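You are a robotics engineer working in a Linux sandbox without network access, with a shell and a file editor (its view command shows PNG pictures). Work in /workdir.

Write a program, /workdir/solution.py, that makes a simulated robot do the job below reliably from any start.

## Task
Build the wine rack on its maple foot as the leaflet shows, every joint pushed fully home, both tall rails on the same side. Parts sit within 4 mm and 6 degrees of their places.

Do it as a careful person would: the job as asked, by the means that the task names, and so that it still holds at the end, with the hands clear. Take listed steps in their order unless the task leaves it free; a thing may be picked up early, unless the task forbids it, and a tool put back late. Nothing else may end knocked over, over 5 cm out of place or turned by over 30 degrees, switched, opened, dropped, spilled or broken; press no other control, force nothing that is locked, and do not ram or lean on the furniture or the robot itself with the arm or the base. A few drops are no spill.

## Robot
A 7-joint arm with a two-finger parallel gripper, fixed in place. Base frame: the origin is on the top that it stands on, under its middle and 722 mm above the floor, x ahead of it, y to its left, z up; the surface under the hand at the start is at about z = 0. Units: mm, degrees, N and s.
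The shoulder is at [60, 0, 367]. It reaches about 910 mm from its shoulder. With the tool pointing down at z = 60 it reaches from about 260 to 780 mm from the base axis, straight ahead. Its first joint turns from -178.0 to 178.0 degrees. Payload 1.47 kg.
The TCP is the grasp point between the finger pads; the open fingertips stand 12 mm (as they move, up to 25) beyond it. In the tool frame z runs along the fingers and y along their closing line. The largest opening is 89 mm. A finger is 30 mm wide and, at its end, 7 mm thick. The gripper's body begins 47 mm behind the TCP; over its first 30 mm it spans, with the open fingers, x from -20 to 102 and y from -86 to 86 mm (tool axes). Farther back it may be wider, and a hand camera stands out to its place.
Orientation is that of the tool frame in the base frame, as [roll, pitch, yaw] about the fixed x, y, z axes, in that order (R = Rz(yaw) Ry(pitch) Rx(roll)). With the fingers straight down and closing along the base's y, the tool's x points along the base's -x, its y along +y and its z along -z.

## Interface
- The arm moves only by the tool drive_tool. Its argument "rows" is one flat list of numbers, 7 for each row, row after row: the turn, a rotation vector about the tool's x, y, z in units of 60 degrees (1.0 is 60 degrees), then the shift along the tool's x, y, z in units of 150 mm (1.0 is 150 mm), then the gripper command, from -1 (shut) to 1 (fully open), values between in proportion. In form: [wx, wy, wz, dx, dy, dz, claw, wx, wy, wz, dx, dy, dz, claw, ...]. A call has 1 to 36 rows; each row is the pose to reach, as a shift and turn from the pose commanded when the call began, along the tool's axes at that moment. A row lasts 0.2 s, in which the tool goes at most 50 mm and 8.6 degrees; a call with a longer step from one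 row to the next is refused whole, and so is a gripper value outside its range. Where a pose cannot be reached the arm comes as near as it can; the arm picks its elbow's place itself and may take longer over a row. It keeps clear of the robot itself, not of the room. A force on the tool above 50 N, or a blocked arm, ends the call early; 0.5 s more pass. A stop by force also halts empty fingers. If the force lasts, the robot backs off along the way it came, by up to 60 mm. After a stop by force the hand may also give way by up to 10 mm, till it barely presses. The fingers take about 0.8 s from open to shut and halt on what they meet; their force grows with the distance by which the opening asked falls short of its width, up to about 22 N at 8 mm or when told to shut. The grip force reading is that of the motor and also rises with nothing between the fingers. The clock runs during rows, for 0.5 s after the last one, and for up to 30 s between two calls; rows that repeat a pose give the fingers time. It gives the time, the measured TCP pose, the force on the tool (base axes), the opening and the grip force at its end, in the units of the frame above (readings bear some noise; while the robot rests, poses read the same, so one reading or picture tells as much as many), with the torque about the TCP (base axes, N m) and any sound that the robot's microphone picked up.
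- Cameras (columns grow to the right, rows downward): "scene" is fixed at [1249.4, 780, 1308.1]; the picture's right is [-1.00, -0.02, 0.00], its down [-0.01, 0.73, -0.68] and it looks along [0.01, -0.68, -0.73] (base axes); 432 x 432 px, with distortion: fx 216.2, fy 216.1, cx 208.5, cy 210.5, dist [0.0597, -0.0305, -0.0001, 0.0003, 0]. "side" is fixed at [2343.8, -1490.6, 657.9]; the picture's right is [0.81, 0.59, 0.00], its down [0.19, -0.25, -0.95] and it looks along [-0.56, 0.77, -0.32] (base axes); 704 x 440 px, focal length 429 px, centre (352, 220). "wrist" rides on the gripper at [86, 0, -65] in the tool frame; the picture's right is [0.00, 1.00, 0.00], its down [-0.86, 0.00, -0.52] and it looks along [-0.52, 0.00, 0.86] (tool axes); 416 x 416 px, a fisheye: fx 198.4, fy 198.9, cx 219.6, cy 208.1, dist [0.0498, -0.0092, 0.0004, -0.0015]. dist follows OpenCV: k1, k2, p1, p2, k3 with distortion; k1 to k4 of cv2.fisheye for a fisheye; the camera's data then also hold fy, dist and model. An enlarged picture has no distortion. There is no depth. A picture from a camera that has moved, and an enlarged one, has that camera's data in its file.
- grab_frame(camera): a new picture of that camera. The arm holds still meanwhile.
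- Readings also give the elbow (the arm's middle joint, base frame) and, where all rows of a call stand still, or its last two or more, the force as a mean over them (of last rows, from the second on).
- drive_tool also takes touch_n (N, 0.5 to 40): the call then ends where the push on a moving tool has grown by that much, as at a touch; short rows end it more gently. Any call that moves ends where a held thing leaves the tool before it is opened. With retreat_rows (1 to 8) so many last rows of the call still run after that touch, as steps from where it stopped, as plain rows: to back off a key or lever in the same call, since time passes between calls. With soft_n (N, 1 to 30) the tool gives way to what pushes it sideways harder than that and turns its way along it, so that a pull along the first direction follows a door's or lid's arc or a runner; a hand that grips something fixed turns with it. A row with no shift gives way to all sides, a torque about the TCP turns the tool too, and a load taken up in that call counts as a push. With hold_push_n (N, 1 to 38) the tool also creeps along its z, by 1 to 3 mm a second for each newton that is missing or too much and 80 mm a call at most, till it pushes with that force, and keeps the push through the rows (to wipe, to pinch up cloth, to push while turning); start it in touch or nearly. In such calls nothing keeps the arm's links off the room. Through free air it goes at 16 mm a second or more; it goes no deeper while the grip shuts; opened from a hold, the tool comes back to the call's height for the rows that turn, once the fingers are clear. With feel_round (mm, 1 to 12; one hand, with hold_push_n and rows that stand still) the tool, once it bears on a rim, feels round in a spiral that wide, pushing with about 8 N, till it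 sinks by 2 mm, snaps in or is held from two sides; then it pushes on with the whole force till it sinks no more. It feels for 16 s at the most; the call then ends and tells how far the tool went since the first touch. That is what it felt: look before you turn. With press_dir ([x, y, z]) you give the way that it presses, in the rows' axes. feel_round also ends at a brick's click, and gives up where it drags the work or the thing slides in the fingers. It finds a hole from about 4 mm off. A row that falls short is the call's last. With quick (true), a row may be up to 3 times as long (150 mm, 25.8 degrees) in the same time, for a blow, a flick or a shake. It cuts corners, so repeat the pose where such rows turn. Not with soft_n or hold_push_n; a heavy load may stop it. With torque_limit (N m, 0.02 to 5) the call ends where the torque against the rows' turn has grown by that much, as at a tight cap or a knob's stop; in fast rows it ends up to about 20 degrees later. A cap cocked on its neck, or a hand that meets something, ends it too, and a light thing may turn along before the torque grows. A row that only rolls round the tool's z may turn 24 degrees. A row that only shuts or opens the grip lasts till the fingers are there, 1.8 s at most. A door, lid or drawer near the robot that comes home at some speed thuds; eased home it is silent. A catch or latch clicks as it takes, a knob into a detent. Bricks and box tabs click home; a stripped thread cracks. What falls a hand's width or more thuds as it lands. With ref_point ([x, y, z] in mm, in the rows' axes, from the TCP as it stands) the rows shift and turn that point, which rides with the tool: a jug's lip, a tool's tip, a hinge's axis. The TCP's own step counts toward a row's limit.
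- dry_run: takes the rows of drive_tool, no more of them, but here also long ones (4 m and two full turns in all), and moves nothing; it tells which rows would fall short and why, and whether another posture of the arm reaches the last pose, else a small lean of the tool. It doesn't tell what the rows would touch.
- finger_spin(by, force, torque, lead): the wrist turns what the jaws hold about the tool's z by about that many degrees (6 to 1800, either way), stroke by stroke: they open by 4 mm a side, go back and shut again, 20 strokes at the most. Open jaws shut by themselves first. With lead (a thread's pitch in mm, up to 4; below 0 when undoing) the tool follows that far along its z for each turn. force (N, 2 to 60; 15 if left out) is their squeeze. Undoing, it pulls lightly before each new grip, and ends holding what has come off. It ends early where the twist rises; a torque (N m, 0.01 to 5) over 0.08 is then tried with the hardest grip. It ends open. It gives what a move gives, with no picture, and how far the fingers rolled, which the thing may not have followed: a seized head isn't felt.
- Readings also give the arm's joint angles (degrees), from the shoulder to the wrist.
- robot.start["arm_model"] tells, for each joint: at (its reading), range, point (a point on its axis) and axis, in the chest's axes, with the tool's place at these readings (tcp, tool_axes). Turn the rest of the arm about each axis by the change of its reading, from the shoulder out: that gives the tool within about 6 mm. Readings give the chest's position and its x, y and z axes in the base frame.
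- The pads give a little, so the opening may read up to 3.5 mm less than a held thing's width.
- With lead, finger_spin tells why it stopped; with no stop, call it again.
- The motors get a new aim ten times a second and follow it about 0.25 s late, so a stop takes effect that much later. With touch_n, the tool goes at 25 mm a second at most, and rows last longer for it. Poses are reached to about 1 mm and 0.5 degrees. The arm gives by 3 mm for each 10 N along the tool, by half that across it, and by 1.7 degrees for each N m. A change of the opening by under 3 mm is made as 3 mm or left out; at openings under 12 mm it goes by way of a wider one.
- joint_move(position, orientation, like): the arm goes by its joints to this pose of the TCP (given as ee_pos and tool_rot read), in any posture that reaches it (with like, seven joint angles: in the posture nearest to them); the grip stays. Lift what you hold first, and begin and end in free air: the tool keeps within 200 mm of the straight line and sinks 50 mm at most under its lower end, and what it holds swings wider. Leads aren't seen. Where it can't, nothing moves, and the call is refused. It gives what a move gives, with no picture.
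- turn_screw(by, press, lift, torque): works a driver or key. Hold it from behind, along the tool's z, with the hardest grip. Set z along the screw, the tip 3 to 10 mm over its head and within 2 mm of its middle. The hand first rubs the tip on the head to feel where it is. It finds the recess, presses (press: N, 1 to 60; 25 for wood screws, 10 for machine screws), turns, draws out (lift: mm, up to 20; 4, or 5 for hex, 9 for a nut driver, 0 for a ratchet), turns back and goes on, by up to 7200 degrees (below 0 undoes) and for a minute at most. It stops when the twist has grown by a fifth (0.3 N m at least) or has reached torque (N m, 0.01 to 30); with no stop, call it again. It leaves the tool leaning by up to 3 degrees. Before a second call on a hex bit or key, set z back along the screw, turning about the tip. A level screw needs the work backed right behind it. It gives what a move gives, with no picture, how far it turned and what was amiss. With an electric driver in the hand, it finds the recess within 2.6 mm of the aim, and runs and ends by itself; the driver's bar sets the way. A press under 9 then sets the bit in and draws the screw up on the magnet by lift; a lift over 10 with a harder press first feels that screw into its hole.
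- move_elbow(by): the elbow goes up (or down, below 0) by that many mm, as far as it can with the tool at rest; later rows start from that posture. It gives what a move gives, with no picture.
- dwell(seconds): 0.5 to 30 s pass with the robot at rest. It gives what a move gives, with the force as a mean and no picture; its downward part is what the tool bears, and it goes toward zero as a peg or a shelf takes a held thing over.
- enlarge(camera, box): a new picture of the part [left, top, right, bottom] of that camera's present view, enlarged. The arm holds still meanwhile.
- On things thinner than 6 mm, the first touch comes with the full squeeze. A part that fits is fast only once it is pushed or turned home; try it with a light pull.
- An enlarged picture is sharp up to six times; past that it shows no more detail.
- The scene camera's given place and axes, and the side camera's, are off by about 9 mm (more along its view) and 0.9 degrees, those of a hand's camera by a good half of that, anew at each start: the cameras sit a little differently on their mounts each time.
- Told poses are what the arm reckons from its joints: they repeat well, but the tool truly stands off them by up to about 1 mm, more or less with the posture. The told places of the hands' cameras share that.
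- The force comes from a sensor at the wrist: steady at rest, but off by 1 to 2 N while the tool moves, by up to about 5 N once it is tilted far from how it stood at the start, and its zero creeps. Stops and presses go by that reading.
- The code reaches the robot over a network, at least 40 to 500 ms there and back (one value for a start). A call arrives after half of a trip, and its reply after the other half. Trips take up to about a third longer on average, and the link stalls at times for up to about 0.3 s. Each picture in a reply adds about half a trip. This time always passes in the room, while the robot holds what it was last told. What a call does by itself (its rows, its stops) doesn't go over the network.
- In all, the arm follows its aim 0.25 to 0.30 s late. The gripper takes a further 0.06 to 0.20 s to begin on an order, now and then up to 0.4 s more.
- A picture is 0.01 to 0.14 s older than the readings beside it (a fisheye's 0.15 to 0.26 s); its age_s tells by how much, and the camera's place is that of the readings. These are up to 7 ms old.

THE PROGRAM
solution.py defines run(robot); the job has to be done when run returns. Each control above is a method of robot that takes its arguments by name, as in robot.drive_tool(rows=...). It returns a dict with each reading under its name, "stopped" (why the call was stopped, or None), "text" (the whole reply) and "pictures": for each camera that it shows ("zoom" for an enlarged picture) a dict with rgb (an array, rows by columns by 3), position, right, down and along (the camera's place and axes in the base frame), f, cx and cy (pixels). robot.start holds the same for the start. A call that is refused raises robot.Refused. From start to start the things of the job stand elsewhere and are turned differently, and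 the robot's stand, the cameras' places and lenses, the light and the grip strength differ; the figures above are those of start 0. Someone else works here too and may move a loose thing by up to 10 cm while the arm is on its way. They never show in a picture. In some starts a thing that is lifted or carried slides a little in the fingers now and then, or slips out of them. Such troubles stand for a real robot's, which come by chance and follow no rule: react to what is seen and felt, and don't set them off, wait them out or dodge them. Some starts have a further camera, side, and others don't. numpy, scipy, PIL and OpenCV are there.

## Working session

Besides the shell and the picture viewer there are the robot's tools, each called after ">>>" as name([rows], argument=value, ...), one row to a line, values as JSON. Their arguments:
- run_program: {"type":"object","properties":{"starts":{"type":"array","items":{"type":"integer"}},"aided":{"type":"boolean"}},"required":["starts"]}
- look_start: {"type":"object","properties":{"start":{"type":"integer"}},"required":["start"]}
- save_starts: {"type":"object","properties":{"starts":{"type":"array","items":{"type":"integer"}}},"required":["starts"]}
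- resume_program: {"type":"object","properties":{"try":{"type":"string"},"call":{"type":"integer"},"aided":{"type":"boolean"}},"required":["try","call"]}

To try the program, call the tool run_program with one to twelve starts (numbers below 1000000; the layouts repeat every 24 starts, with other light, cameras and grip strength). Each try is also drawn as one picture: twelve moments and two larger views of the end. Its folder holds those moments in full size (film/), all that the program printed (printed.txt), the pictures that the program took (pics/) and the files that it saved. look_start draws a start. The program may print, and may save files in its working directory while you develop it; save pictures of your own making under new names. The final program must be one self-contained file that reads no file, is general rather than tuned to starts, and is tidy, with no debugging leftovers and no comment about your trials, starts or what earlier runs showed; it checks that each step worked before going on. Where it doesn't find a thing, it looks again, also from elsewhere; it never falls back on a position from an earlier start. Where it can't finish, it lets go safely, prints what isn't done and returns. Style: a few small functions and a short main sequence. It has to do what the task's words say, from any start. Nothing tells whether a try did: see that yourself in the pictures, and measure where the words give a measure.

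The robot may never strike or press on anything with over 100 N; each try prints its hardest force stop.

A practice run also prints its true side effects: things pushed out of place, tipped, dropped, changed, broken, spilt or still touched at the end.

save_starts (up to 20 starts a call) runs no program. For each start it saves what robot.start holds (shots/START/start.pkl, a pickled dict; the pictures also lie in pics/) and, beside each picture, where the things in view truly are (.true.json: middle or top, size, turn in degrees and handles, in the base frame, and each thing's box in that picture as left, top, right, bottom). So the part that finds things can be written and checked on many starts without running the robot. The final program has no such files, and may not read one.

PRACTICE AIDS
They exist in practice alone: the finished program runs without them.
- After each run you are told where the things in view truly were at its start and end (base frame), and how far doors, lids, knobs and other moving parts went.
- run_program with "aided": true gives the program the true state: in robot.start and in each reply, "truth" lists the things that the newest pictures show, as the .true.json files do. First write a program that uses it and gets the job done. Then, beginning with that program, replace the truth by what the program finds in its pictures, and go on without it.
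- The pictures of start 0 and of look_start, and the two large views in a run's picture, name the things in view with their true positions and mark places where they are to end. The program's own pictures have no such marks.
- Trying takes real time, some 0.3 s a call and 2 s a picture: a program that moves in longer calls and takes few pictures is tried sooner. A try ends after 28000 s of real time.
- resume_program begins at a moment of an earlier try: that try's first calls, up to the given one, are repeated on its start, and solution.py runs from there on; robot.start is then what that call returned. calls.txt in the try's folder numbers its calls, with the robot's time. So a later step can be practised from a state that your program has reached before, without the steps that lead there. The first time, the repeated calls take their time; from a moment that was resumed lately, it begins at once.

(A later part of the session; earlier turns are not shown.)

>>> run_program(starts=[5016,5017,5018,5019,5020,5021,5022,5023,5024,5025,5026,5027])

```text
start 5016: the program ran to its end; ended at 941 s after 584 calls; force stops 0; side effects: none; picture: runs/099_start5016/film.png
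truly, at the start (base frame, mm): tall notched rail middle [375.0, -585.0, 45.0], turned -180.0 degrees; low scalloped rail middle [375.0, -641.0, 35.0], turned 180.0 degrees; notched maple runner middle [346.0, -203.0, 25.0], turned -91.0 degrees; tall notched rail middle [375.0, -697.0, 45.0], turned -180.0 degrees; low scalloped rail middle [375.0, -753.0, 35.0], turned 180.0 degrees; notched maple runner middle [375.0, -143.0, 25.0], turned 90.0 degrees; turned walnut post middle [480.0, -22.0, 89.0], turned 90.0 degrees; red finial middle [249.0, -63.0, 27.0], turned 15.0 degrees; turned walnut post middle [410.0, -22.0, 89.0], turned 90.0 degrees; red finial middle [526.0, -158.0, 27.0], turned -174.0 degrees; turned walnut post middle [340.0, -22.0, 89.0], turned 90.0 degrees; red finial middle [455.0, -85.0, 27.0], turned 143.0 degrees; turned walnut post middle [270.0, -22.0, 89.0], turned 90.0 degrees; red finial middle [156.0, -116.0, 12.0], turned 25.0 degrees; wine rack leaflet middle [38.0, -415.0, 133.0], turned 107.0 degrees; maple rack foot middle [345.0, -390.0, 25.0], turned 90.0 degrees
truly, at the end (base frame, mm): tall notched rail middle [404.0, -388.0, 45.0], turned 90.0 degrees; low scalloped rail middle [284.0, -388.0, 35.0], turned 90.0 degrees; notched maple runner middle [344.0, -518.0, 146.0], turned -90.0 degrees; tall notched rail middle [404.0, -388.0, 166.0], turned -90.0 degrees; low scalloped rail middle [284.0, -388.0, 156.0], turned -90.0 degrees; notched maple runner middle [345.0, -258.0, 146.0], turned 90.0 degrees; turned walnut post middle [436.0, -519.0, 97.0], turned 31.0 degrees; red finial middle [251.0, -517.0, 174.0], turned -45.0 degrees; turned walnut post middle [438.0, -259.0, 97.0], turned 59.0 degrees; red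 finial middle [436.0, -518.0, 174.0], turned -174.0 degrees; turned walnut post middle [250.0, -518.0, 97.0], turned 14.0 degrees; red finial middle [438.0, -258.0, 174.0], turned 144.0 degrees; turned walnut post middle [251.0, -258.0, 97.0], turned 31.0 degrees; red finial middle [251.0, -257.0, 174.0], turned 150.0 degrees; maple rack foot middle [344.0, -388.0, 25.0], turned 90.0 degrees; wine rack parts board middle [375.0, -390.0, 15.0], turned 90.0 degrees
Trying again: the arm was stopped on its way: the held thing left the tool; the commanded pose is now the measured one
The rack is built.

start 5017: the program ran to its end; ended at 837 s after 567 calls; force stops 0; side effects: none; picture: runs/099_start5017/film.png
truly, at the start (base frame, mm): tall notched rail middle [679.0, -148.0, 45.0], turned -135.0 degrees; low scalloped rail middle [755.0, -185.0, 35.0], turned -135.0 degrees; notched maple runner middle [587.0, 159.0, 25.0], turned -143.0 degrees; tall notched rail middle [758.0, -228.0, 45.0], turned -135.0 degrees; low scalloped rail middle [798.0, -267.0, 35.0], turned -135.0 degrees; notched maple runner middle [365.0, 99.0, 25.0], turned 125.0 degrees; turned walnut post middle [355.0, 324.0, 89.0], turned 135.0 degrees; red finial middle [440.0, 287.0, 27.0], turned 121.0 degrees; turned walnut post middle [305.0, 274.0, 89.0], turned 135.0 degrees; red finial middle [247.0, 153.0, 27.0], turned 56.0 degrees; turned walnut post middle [256.0, 225.0, 89.0], turned 135.0 degrees; red finial middle [300.0, 180.0, 27.0], turned 135.0 degrees; turned walnut post middle [206.0, 175.0, 89.0], turned 135.0 degrees; red finial middle [274.0, 105.0, 27.0], turned 53.0 degrees; maple rack foot middle [520.0, -32.0, 25.0], turned 135.0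 degrees; wine rack parts board middle [541.0, -11.0, 15.0], turned 135.0 degrees
truly, at the end (base frame, mm): tall notched rail middle [561.0, 11.0, 45.0], turned 135.0 degrees; low scalloped rail middle [476.0, -74.0, 35.0], turned -45.0 degrees; notched maple runner middle [611.0, -124.0, 146.0], turned -45.0 degrees; tall notched rail middle [561.0, 11.0, 166.0], turned -45.0 degrees; low scalloped rail middle [476.0, -74.0, 156.0], turned -45.0 degrees; notched maple runner middle [427.0, 60.0, 146.0], turned -45.0 degrees; turned walnut post middle [676.0, -58.0, 97.0], turned 91.0 degrees; red finial middle [677.0, -58.0, 174.0], turned 121.0 degrees; turned walnut post middle [492.0, 126.0, 97.0], turned 105.0 degrees; red finial middle [361.0, -5.0, 174.0], turned 31.0 degrees; turned walnut post middle [545.0, -189.0, 97.0], turned 76.0 degrees; red finial middle [493.0, 126.0, 174.0], turned 138.0 degrees; turned walnut post middle [361.0, -5.0, 97.0], turned 90.0 degrees; red finial middle [545.0, -189.0, 174.0], turned 37.0 degrees; maple rack foot middle [518.0, -32.0, 25.0], turned 135.0 degrees; wine rack parts board middle [541.0, -11.0, 15.0], turned 135.0 degrees
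Trying again: a runner does not sit in the fingers as it should
The rack is built.

start 5018: the program ran to its end; ended at 859 s after 567 calls; force stops 0; side effects: none; picture: runs/099_start5018/film.png
truly, at the start (base frame, mm): tall notched rail middle [375.0, -585.0, 45.0], turned 180.0 degrees; low scalloped rail middle [375.0, -641.0, 35.0], turned 180.0 degrees; notched maple runner middle [375.0, -200.0, 25.0], turned 90.0 degrees; tall notched rail middle [375.0, -697.0, 45.0], turned 180.0 degrees; low scalloped rail middle [375.0, -753.0, 35.0], turned 180.0 degrees; notched maple runner middle [375.0, -143.0, 25.0], turned 90.0 degrees; turned walnut post middle [480.0, -22.0, 89.0], turned 90.0 degrees; red finial middle [522.0, -10.0, 27.0], turned -174.0 degrees; turned walnut post middle [410.0, -22.0, 89.0], turned 90.0 degrees; red finial middle [239.0, -179.0, 27.0], turned 2.0 degrees; turned walnut post middle [340.0, -22.0, 89.0], turned 90.0 degrees; red finial middle [386.0, -71.0, 27.0], turned 140.0 degrees; turned walnut post middle [270.0, -22.0, 89.0], turned 90.0 degrees; red finial middle [281.0, 22.0, 15.0], turned -147.0 degrees; wine rack parts board middle [375.0, -390.0, 15.0], turned 90.0 degrees; maple rack foot middle [345.0, -390.0, 25.0], turned 90.0 degrees
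truly, at the end (base frame, mm): tall notched rail middle [405.0, -389.0, 45.0], turned 90.0 degrees; low scalloped rail middle [285.0, -388.0, 35.0], turned 90.0 degrees; notched maple runner middle [346.0, -519.0, 146.0], turned 90.0 degrees; tall notched rail middle [405.0, -389.0, 166.0], turned -90.0 degrees; low scalloped rail middle [285.0, -389.0, 156.0], turned -90.0 degrees; notched maple runner middle [345.0, -259.0, 146.0], turned 90.0 degrees; turned walnut post middle [438.0, -519.0, 97.0], turned 31.0 degrees; red finial middle [253.0, -519.0, 174.0], turned 172.0 degrees; turned walnut post middle [438.0, -259.0, 97.0], turned 60.0 degrees; red finial middle [438.0, -259.0, 174.0], turned -31.0 degrees; turned walnut post middle [253.0, -519.0, 97.0], turned 14.0 degrees; red finial middle [439.0, -519.0, 174.0], turned 141.0 degrees; turned walnut post middle [252.0, -259.0, 97.0], turned 32.0 degrees; red finial middle [252.0, -259.0, 174.0], turned -87.0 degrees; maple rack foot middle [345.0, -389.0, 25.0], turned 90.0 degrees; wine rack parts board middle [375.0, -390.0, 15.0], turned 90.0 degrees
Trying again: a finial has turned in the fingers
The rack is built.

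start 5019: the program ran to its end; ended at 1031 s after 576 calls; force stops 0; side effects: none; picture: runs/099_start5019/film.png
truly, at the start (base frame, mm): tall notched rail middle [679.0, -148.0, 45.0], turned -135.0 degrees; low scalloped rail middle [718.0, -188.0, 35.0], turned -135.0 degrees; notched maple runner middle [588.0, 147.0, 25.0], turned -145.0 degrees; tall notched rail middle [758.0, -228.0, 45.0], turned -135.0 degrees; low scalloped rail middle [798.0, -267.0, 35.0], turned -135.0 degrees; notched maple runner middle [366.0, 164.0, 25.0], turned 135.0 degrees; turned walnut post middle [355.0, 324.0, 89.0], turned 135.0 degrees; red finial middle [474.0, 184.0, 27.0], turned 138.0 degrees; turned walnut post middle [305.0, 274.0, 89.0], turned 135.0 degrees; red finial middle [376.0, 369.0, 27.0], turned 160.0 degrees; turned walnut post middle [256.0, 225.0, 89.0], turned 135.0 degrees; red finial middle [269.0, 53.0, 27.0], turned 178.0 degrees; turned walnut post middle [206.0, 175.0, 89.0], turned 135.0 degrees; red finial middle [259.0, 155.0, 27.0], turned -8.0 degrees; maple rack foot middle [520.0, -32.0, 25.0], turned 135.0 degrees; wine rack parts board middle [541.0, -11.0, 15.0], turned 135.0 degrees
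truly, at the end (base frame, mm): tall notched rail middle [561.0, 11.0, 45.0], turned 135.0 degrees; low scalloped rail middle [475.0, -73.0, 35.0], turned 135.0 degrees; notched maple runner middle [610.0, -123.0, 146.0], turned -45.0 degrees; tall notched rail middle [561.0, 11.0, 166.0], turned 135.0 degrees; low scalloped rail middle [475.0, -73.0, 156.0], turned -45.0 degrees; notched maple runner middle [427.0, 62.0, 146.0], turned 135.0 degrees; turned walnut post middle [675.0, -57.0, 97.0], turned 90.0 degrees; red finial middle [675.0, -57.0, 174.0], turned 110.0 degrees; turned walnut post middle [493.0, 127.0, 97.0], turned 96.0 degrees; red finial middle [493.0, 127.0, 174.0], turned 143.0 degrees; turned walnut post middle [544.0, -189.0, 97.0], turned 77.0 degrees; red finial middle [543.0, -189.0, 174.0], turned 164.0 degrees; turned walnut post middle [361.0, -4.0, 97.0], turned 90.0 degrees; red finial middle [361.0, -3.0, 174.0], turned -38.0 degrees; maple rack foot middle [518.0, -31.0, 25.0], turned 135.0 degrees; wine rack parts board middle [541.0, -10.0, 15.0], turned 135.0 degrees
Trying again: the arm was stopped on its way: the held thing left the tool; the commanded pose is now the measured one
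The rack is built.

start 5020: the program ran to its end; ended at 826 s after 514 calls; force stops 0; side effects: none; picture: runs/099_start5020/film.png
truly, at the start (base frame, mm): tall notched rail middle [375.0, -585.0, 45.0], turned 180.0 degrees; low scalloped rail middle [375.0, -641.0, 35.0], turned 180.0 degrees; notched maple runner middle [375.0, -200.0, 25.0], turned 90.0 degrees; tall notched rail middle [375.0, -697.0, 45.0], turned 180.0 degrees; low scalloped rail middle [375.0, -753.0, 35.0], turned 180.0 degrees; notched maple runner middle [375.0, -143.0, 25.0], turned 90.0 degrees; turned walnut post middle [480.0, -22.0, 89.0], turned 90.0 degrees; red finial middle [496.0, -352.0, 27.0], turned -47.0 degrees; turned walnut post middle [410.0, -22.0, 89.0], turned 90.0 degrees; red finial middle [547.0, -11.0, 15.0], turned 22.0 degrees; turned walnut post middle [340.0, -22.0, 89.0], turned 90.0 degrees; red finial middle [518.0, -171.0, 27.0], turned -25.0 degrees; turned walnut post middle [270.0, -22.0, 89.0], turned 90.0 degrees; red finial middle [220.0, -142.0, 27.0], turned 41.0 degrees; wine rack leaflet middle [4.0, -347.0, 133.0], turned 78.0 degrees; maple rack foot middle [345.0, -390.0, 25.0], turned 90.0 degrees
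truly, at the end (base frame, mm): tall notched rail middle [404.0, -388.0, 45.0], turned 90.0 degrees; low scalloped rail middle [284.0, -388.0, 35.0], turned 90.0 degrees; notched maple runner middle [345.0, -518.0, 146.0], turned 90.0 degrees; tall notched rail middle [404.0, -388.0, 166.0], turned -90.0 degrees; low scalloped rail middle [284.0, -388.0, 156.0], turned -90.0 degrees; notched maple runner middle [344.0, -258.0, 146.0], turned 90.0 degrees; turned walnut post middle [437.0, -518.0, 97.0], turned 32.0 degrees; red finial middle [438.0, -518.0, 174.0], turned -17.0 degrees; turned walnut post middle [437.0, -258.0, 97.0], turned 59.0 degrees; red finial middle [251.0, -519.0, 174.0], turned -129.0 degrees; turned walnut post middle [251.0, -518.0, 97.0], turned 13.0 degrees; red finial middle [437.0, -258.0, 174.0], turned -28.0 degrees; turned walnut post middle [251.0, -258.0, 97.0], turned 45.0 degrees; red finial middle [252.0, -258.0, 174.0], turned 41.0 degrees; maple rack foot middle [344.0, -388.0, 25.0], turned 90.0 degrees; wine rack parts board middle [375.0, -390.0, 15.0], turned 90.0 degrees
The rack is built.

start 5021: the program ran to its end; ended at 865 s after 508 calls; force stops 0; side effects: none; picture: runs/099_start5021/film.png
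truly, at the start (base frame, mm): tall notched rail middle [608.0, -78.0, 45.0], turned -135.0 degrees; low scalloped rail middle [648.0, -117.0, 35.0], turned -135.0 degrees; notched maple runner middle [336.0, 195.0, 25.0], turned 135.0 degrees; tall notched rail middle [687.0, -157.0, 45.0], turned -135.0 degrees; low scalloped rail middle [727.0, -196.0, 35.0], turned -135.0 degrees; notched maple runner middle [295.0, 235.0, 25.0], turned 135.0 degrees; turned walnut post middle [284.0, 395.0, 89.0], turned 135.0 degrees; red finial middle [505.0, 226.0, 27.0], turned 180.0 degrees; turned walnut post middle [235.0, 345.0, 89.0], turned 135.0 degrees; turned walnut post middle [185.0, 296.0, 89.0], turned 135.0 degrees; red finial middle [457.0, 255.0, 27.0], turned -15.0 degrees; turned walnut post middle [136.0, 246.0, 89.0], turned 135.0 degrees; red finial middle [419.0, 337.0, 27.0], turned 86.0 degrees; wine rack leaflet middle [319.0, -264.0, 133.0], turned 118.0 degrees; maple rack foot middle [449.0, 39.0, 25.0], turned 135.0 degrees; wine rack parts board middle [470.0, 60.0, 15.0], turned 135.0 degrees
truly, at the end (base frame, mm): tall notched rail middle [490.0, 82.0, 45.0], turned 135.0 degrees; low scalloped rail middle [405.0, -3.0, 35.0], turned -45.0 degrees; notched maple runner middle [539.0, -53.0, 146.0], turned 135.0 degrees; tall notched rail middle [490.0, 82.0, 166.0], turned -45.0 degrees; low scalloped rail middle [404.0, -2.0, 156.0], turned -45.0 degrees; notched maple runner middle [356.0, 133.0, 146.0], turned 135.0 degrees; turned walnut post middle [605.0, 12.0, 97.0], turned 77.0 degrees; red finial middle [605.0, 13.0, 174.0], turned -179.0 degrees; turned walnut post middle [422.0, 198.0, 97.0], turned 107.0 degrees; red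 finial middle [289.0, 67.0, 174.0], turned 152.0 degrees; turned walnut post middle [473.0, -118.0, 97.0], turned 59.0 degrees; red finial middle [422.0, 198.0, 174.0], turned 1.0 degrees; turned walnut post middle [290.0, 67.0, 97.0], turned 72.0 degrees; red finial middle [473.0, -118.0, 174.0], turned 55.0 degrees; maple rack foot middle [447.0, 39.0, 25.0], turned 135.0 degrees; wine rack parts board middle [470.0, 60.0, 15.0], turned 135.0 degrees
The rack is built.

start 5022: the program ran to its end; ended at 886 s after 493 calls; force stops 0; side effects: none; picture: runs/099_start5022/film.png
truly, at the start (base frame, mm): tall notched rail middle [679.0, -148.0, 45.0], turned -135.0 degrees; low scalloped rail middle [718.0, -188.0, 35.0], turned -135.0 degrees; notched maple runner middle [406.0, 124.0, 25.0], turned 135.0 degrees; tall notched rail middle [758.0, -228.0, 45.0], turned -135.0 degrees; low scalloped rail middle [798.0, -267.0, 35.0], turned -135.0 degrees; notched maple runner middle [366.0, 164.0, 25.0], turned 135.0 degrees; turned walnut post middle [355.0, 324.0, 89.0], turned 135.0 degrees; red finial middle [439.0, 291.0, 27.0], turned 23.0 degrees; turned walnut post middle [305.0, 274.0, 89.0], turned 135.0 degrees; red finial middle [601.0, 86.0, 27.0], turned 148.0 degrees; turned walnut post middle [256.0, 225.0, 89.0], turned 135.0 degrees; red finial middle [246.0, 130.0, 27.0], turned -134.0 degrees; turned walnut post middle [206.0, 175.0, 89.0], turned 135.0 degrees; red finial middle [521.0, 168.0, 27.0], turned -113.0 degrees; wine rack parts board middle [541.0, -11.0, 15.0], turned 135.0 degrees; maple rack foot middle [520.0, -32.0, 25.0], turned 135.0 degrees
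truly, at the end (base frame, mm): tall notched rail middle [561.0, 11.0, 45.0], turned 135.0 degrees; low scalloped rail middle [475.0, -74.0, 35.0], turned 135.0 degrees; notched maple runner middle [610.0, -123.0, 146.0], turned 135.0 degrees; tall notched rail middle [561.0, 11.0, 166.0], turned -45.0 degrees; low scalloped rail middle [476.0, -74.0, 156.0], turned -45.0 degrees; notched maple runner middle [426.0, 61.0, 146.0], turned 135.0 degrees; turned walnut post middle [676.0, -57.0, 97.0], turned 91.0 degrees; red finial middle [545.0, -189.0, 174.0], turned 19.0 degrees; turned walnut post middle [492.0, 127.0, 97.0], turned 104.0 degrees; red finial middle [676.0, -57.0, 174.0], turned 163.0 degrees; turned walnut post middle [544.0, -189.0, 97.0], turned 76.0 degrees; red finial middle [360.0, -5.0, 174.0], turned -148.0 degrees; turned walnut post middle [361.0, -5.0, 97.0], turned 90.0 degrees; red finial middle [492.0, 127.0, 174.0], turned -81.0 degrees; maple rack foot middle [518.0, -31.0, 25.0], turned 135.0 degrees; wine rack parts board middle [541.0, -11.0, 15.0], turned 135.0 degrees
The rack is built.

start 5023: the program ran to its end; ended at 823 s after 526 calls; force stops 0; side effects: none; picture: runs/099_start5023/film.png
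truly, at the start (base frame, mm): tall notched rail middle [679.0, -148.0, 45.0], turned -135.0 degrees; low scalloped rail middle [718.0, -188.0, 35.0], turned -135.0 degrees; notched maple runner middle [406.0, 124.0, 25.0], turned 135.0 degrees; tall notched rail middle [758.0, -228.0, 45.0], turned -135.0 degrees; low scalloped rail middle [798.0, -267.0, 35.0], turned -135.0 degrees; notched maple runner middle [366.0, 164.0, 25.0], turned 135.0 degrees; turned walnut post middle [355.0, 324.0, 89.0], turned 135.0 degrees; red finial middle [541.0, 154.0, 27.0], turned -122.0 degrees; turned walnut post middle [305.0, 274.0, 89.0], turned 135.0 degrees; red finial middle [305.0, -20.0, 15.0], turned 134.0 degrees; turned walnut post middle [256.0, 225.0, 89.0], turned 135.0 degrees; red finial middle [385.0, 292.0, 27.0], turned -176.0 degrees; turned walnut post middle [206.0, 175.0, 89.0], turned 135.0 degrees; red finial middle [255.0, 58.0, 27.0], turned -164.0 degrees; maple rack foot middle [520.0, -32.0, 25.0], turned 135.0 degrees; wine rack parts board middle [541.0, -11.0, 15.0], turned 135.0 degrees
truly, at the end (base frame, mm): tall notched rail middle [559.0, 10.0, 45.0], turned 135.0 degrees; low scalloped rail middle [475.0, -75.0, 35.0], turned 135.0 degrees; notched maple runner middle [609.0, -124.0, 146.0], turned 135.0 degrees; tall notched rail middle [560.0, 10.0, 166.0], turned -45.0 degrees; low scalloped rail middle [475.0, -74.0, 156.0], turned -45.0 degrees; notched maple runner middle [425.0, 60.0, 146.0], turned 135.0 degrees; turned walnut post middle [675.0, -58.0, 97.0], turned 91.0 degrees; red finial middle [675.0, -58.0, 174.0], turned -93.0 degrees; turned walnut post middle [491.0, 125.0, 97.0], turned 105.0 degrees; red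 finial middle [491.0, 126.0, 174.0], turned 102.0 degrees; turned walnut post middle [544.0, -190.0, 97.0], turned 77.0 degrees; red finial middle [544.0, -189.0, 174.0], turned -116.0 degrees; turned walnut post middle [359.0, -6.0, 97.0], turned 90.0 degrees; red finial middle [359.0, -6.0, 174.0], turned -149.0 degrees; maple rack foot middle [517.0, -32.0, 25.0], turned 135.0 degrees; wine rack parts board middle [541.0, -10.0, 15.0], turned 135.0 degrees
The rack is built.

start 5024: the program ran to its end; ended at 1143 s after 752 calls; force stops 0; side effects: none; picture: runs/099_start5024/film.png
truly, at the start (base frame, mm): tall notched rail middle [375.0, -585.0, 45.0], turned 180.0 degrees; low scalloped rail middle [372.0, -670.0, 35.0], turned 0.0 degrees; notched maple runner middle [375.0, -200.0, 25.0], turned 90.0 degrees; tall notched rail middle [375.0, -697.0, 45.0], turned 180.0 degrees; low scalloped rail middle [375.0, -753.0, 35.0], turned 180.0 degrees; notched maple runner middle [446.0, -95.0, 25.0], turned -85.0 degrees; turned walnut post middle [480.0, -22.0, 89.0], turned 90.0 degrees; red finial middle [261.0, -97.0, 27.0], turned 147.0 degrees; turned walnut post middle [410.0, -22.0, 89.0], turned 90.0 degrees; red finial middle [515.0, -259.0, 27.0], turned -152.0 degrees; turned walnut post middle [340.0, -22.0, 89.0], turned 90.0 degrees; red finial middle [379.0, 43.0, 12.0], turned -28.0 degrees; turned walnut post middle [270.0, -22.0, 89.0], turned 90.0 degrees; red finial middle [203.0, -99.0, 15.0], turned 104.0 degrees
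truly, at the end (base frame, mm): tall notched rail middle [403.0, -390.0, 45.0], turned 90.0 degrees; low scalloped rail middle [284.0, -390.0, 35.0], turned -90.0 degrees; notched maple runner middle [344.0, -520.0, 146.0], turned 90.0 degrees; tall notched rail middle [404.0, -390.0, 166.0], turned 90.0 degrees; low scalloped rail middle [284.0, -390.0, 156.0], turned -90.0 degrees; notched maple runner middle [344.0, -260.0, 146.0], turned -90.0 degrees; turned walnut post middle [437.0, -520.0, 97.0], turned 31.0 degrees; red finial middle [437.0, -260.0, 174.0], turned 159.0 degrees; turned walnut post middle [437.0, -260.0, 97.0], turned 60.0 degrees; red finial middle [437.0, -520.0, 174.0], turned -136.0 degrees; turned walnut post middle [250.0, -520.0, 97.0], turned 30.0 degrees; red finial middle [250.0, -261.0, 174.0], turned -14.0 degrees; turned walnut post middle [251.0, -260.0, 97.0], turned 33.0 degrees; red finial middle [251.0, -520.0, 174.0], turned 135.0 degrees; maple rack foot middle [343.0, -390.0, 25.0], turned 90.0 degrees; wine rack parts board middle [375.0, -390.0, 15.0], turned 90.0 degrees
Trying again: a low rail is not in the fingers
Trying again: the arm was stopped on its way: stopped in row 2: the held thing left the tool; the commanded pose is now the measured one
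Trying again: the arm was stopped on its way: the held thing left the tool; the commanded pose is now the measured one
The rack is built.

start 5025: the program ran to its end; ended at 1063 s after 668 calls; force stops 0; side effects: none; picture: runs/099_start5025/film.png
truly, at the start (base frame, mm): tall notched rail middle [375.0, -585.0, 45.0], turned 180.0 degrees; low scalloped rail middle [375.0, -641.0, 35.0], turned 180.0 degrees; notched maple runner middle [375.0, -200.0, 25.0], turned 90.0 degrees; tall notched rail middle [375.0, -697.0, 45.0], turned 180.0 degrees; low scalloped rail middle [375.0, -753.0, 35.0], turned 180.0 degrees; notched maple runner middle [352.0, -155.0, 25.0], turned 90.0 degrees; turned walnut post middle [480.0, -22.0, 89.0], turned 90.0 degrees; red finial middle [505.0, -246.0, 27.0], turned 166.0 degrees; turned walnut post middle [410.0, -22.0, 89.0], turned 90.0 degrees; red finial middle [221.0, -102.0, 27.0], turned 53.0 degrees; turned walnut post middle [340.0, -22.0, 89.0], turned 90.0 degrees; red finial middle [498.0, -159.0, 27.0], turned -89.0 degrees; turned walnut post middle [270.0, -22.0, 89.0], turned 90.0 degrees; red finial middle [207.0, 20.0, 15.0], turned 100.0 degrees; maple rack foot middle [345.0, -390.0, 25.0], turned 90.0 degrees; wine rack parts board middle [375.0, -390.0, 15.0], turned 90.0 degrees
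truly, at the end (base frame, mm): tall notched rail middle [404.0, -389.0, 45.0], turned 90.0 degrees; low scalloped rail middle [284.0, -388.0, 35.0], turned 90.0 degrees; notched maple runner middle [343.0, -519.0, 146.0], turned 90.0 degrees; tall notched rail middle [404.0, -389.0, 166.0], turned -90.0 degrees; low scalloped rail middle [284.0, -388.0, 156.0], turned -90.0 degrees; notched maple runner middle [345.0, -259.0, 146.0], turned 90.0 degrees; turned walnut post middle [436.0, -519.0, 97.0], turned 32.0 degrees; red finial middle [438.0, -259.0, 174.0], turned 93.0 degrees; turned walnut post middle [438.0, -259.0, 97.0], turned 60.0 degrees; red finial middle [251.0, -518.0, 174.0], turned 36.0 degrees; turned walnut post middle [250.0, -518.0, 97.0], turned 14.0 degrees; red finial middle [436.0, -519.0, 174.0], turned -89.0 degrees; turned walnut post middle [252.0, -258.0, 97.0], turned 31.0 degrees; red finial middle [252.0, -258.0, 174.0], turned 88.0 degrees; maple rack foot middle [344.0, -388.0, 25.0], turned 90.0 degrees; wine rack parts board middle [375.0, -390.0, 15.0], turned 90.0 degrees
Trying again: a low rail is not in the fingers
Trying again: a runner is not where it was
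Trying again: a finial has turned in the fingers
The rack is built.

start 5026: the program ran to its end; ended at 761 s after 530 calls; force stops 0; side effects: none; picture: runs/099_start5026/film.png
truly, at the start (base frame, mm): tall notched rail middle [375.0, -585.0, 45.0], turned 180.0 degrees; low scalloped rail middle [375.0, -641.0, 35.0], turned 180.0 degrees; notched maple runner middle [301.0, -203.0, 25.0], turned 96.0 degrees; tall notched rail middle [375.0, -697.0, 45.0], turned 180.0 degrees; low scalloped rail middle [375.0, -753.0, 35.0], turned 180.0 degrees; notched maple runner middle [375.0, -143.0, 25.0], turned 90.0 degrees; turned walnut post middle [480.0, -22.0, 89.0], turned 90.0 degrees; red finial middle [531.0, -108.0, 27.0], turned -36.0 degrees; turned walnut post middle [410.0, -22.0, 89.0], turned 90.0 degrees; turned walnut post middle [340.0, -22.0, 89.0], turned 90.0 degrees; red finial middle [552.0, -322.0, 12.0], turned -75.0 degrees; turned walnut post middle [270.0, -22.0, 89.0], turned 90.0 degrees; red finial middle [486.0, -75.0, 27.0], turned 100.0 degrees; wine rack leaflet middle [15.0, -376.0, 133.0], turned 99.0 degrees; maple rack foot middle [345.0, -390.0, 25.0], turned 90.0 degrees; wine rack parts board middle [375.0, -390.0, 15.0], turned 90.0 degrees
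truly, at the end (base frame, mm): tall notched rail middle [403.0, -388.0, 45.0], turned 90.0 degrees; low scalloped rail middle [283.0, -389.0, 35.0], turned 90.0 degrees; notched maple runner middle [343.0, -258.0, 146.0], turned 90.0 degrees; tall notched rail middle [403.0, -388.0, 166.0], turned -90.0 degrees; low scalloped rail middle [283.0, -389.0, 156.0], turned -90.0 degrees; notched maple runner middle [345.0, -518.0, 146.0], turned 90.0 degrees; turned walnut post middle [437.0, -518.0, 97.0], turned 31.0 degrees; red finial middle [252.0, -519.0, 174.0], turned -34.0 degrees; turned walnut post middle [436.0, -258.0, 97.0], turned 60.0 degrees; red finial middle [436.0, -258.0, 174.0], turned -101.0 degrees; turned walnut post middle [252.0, -519.0, 97.0], turned 37.0 degrees; red finial middle [437.0, -518.0, 174.0], turned 62.0 degrees; turned walnut post middle [250.0, -259.0, 97.0], turned 45.0 degrees; red finial middle [250.0, -259.0, 174.0], turned -53.0 degrees; maple rack foot middle [343.0, -388.0, 25.0], turned 90.0 degrees; wine rack parts board middle [375.0, -390.0, 15.0], turned 90.0 degrees
The rack is built.

start 5027: the program ran to its end; ended at 879 s after 508 calls; force stops 0; side effects: none; picture: runs/099_start5027/film.png
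truly, at the start (base frame, mm): tall notched rail middle [679.0, -148.0, 45.0], turned -135.0 degrees; low scalloped rail middle [718.0, -188.0, 35.0], turned -135.0 degrees; notched maple runner middle [406.0, 124.0, 25.0], turned 135.0 degrees; tall notched rail middle [758.0, -228.0, 45.0], turned -135.0 degrees; low scalloped rail middle [798.0, -267.0, 35.0], turned -135.0 degrees; notched maple runner middle [366.0, 164.0, 25.0], turned 135.0 degrees; turned walnut post middle [355.0, 324.0, 89.0], turned 135.0 degrees; red finial middle [559.0, 134.0, 27.0], turned 135.0 degrees; turned walnut post middle [305.0, 274.0, 89.0], turned 135.0 degrees; red finial middle [407.0, 340.0, 27.0], turned 78.0 degrees; turned walnut post middle [256.0, 225.0, 89.0], turned 135.0 degrees; red finial middle [535.0, 214.0, 27.0], turned 37.0 degrees; turned walnut post middle [206.0, 175.0, 89.0], turned 135.0 degrees; red finial middle [224.0, 83.0, 27.0], turned 100.0 degrees; maple rack foot middle [520.0, -32.0, 25.0], turned 135.0 degrees; wine rack parts board middle [541.0, -11.0, 15.0], turned 135.0 degrees
truly, at the end (base frame, mm): tall notched rail middle [560.0, 11.0, 45.0], turned 135.0 degrees; low scalloped rail middle [475.0, -74.0, 35.0], turned 135.0 degrees; notched maple runner middle [610.0, -122.0, 146.0], turned 135.0 degrees; tall notched rail middle [560.0, 12.0, 166.0], turned -45.0 degrees; low scalloped rail middle [475.0, -73.0, 156.0], turned -45.0 degrees; notched maple runner middle [426.0, 61.0, 146.0], turned 135.0 degrees; turned walnut post middle [675.0, -57.0, 97.0], turned 92.0 degrees; red finial middle [676.0, -56.0, 174.0], turned 120.0 degrees; turned walnut post middle [491.0, 127.0, 97.0], turned 105.0 degrees; red finial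 middle [544.0, -188.0, 174.0], turned 62.0 degrees; turned walnut post middle [544.0, -189.0, 97.0], turned 79.0 degrees; red finial middle [491.0, 127.0, 174.0], turned 38.0 degrees; turned walnut post middle [360.0, -5.0, 97.0], turned 90.0 degrees; red finial middle [360.0, -6.0, 174.0], turned -171.0 degrees; maple rack foot middle [517.0, -31.0, 25.0], turned 135.0 degrees; wine rack parts board middle [541.0, -10.0, 15.0], turned 135.0 degrees
The rack is built.
```

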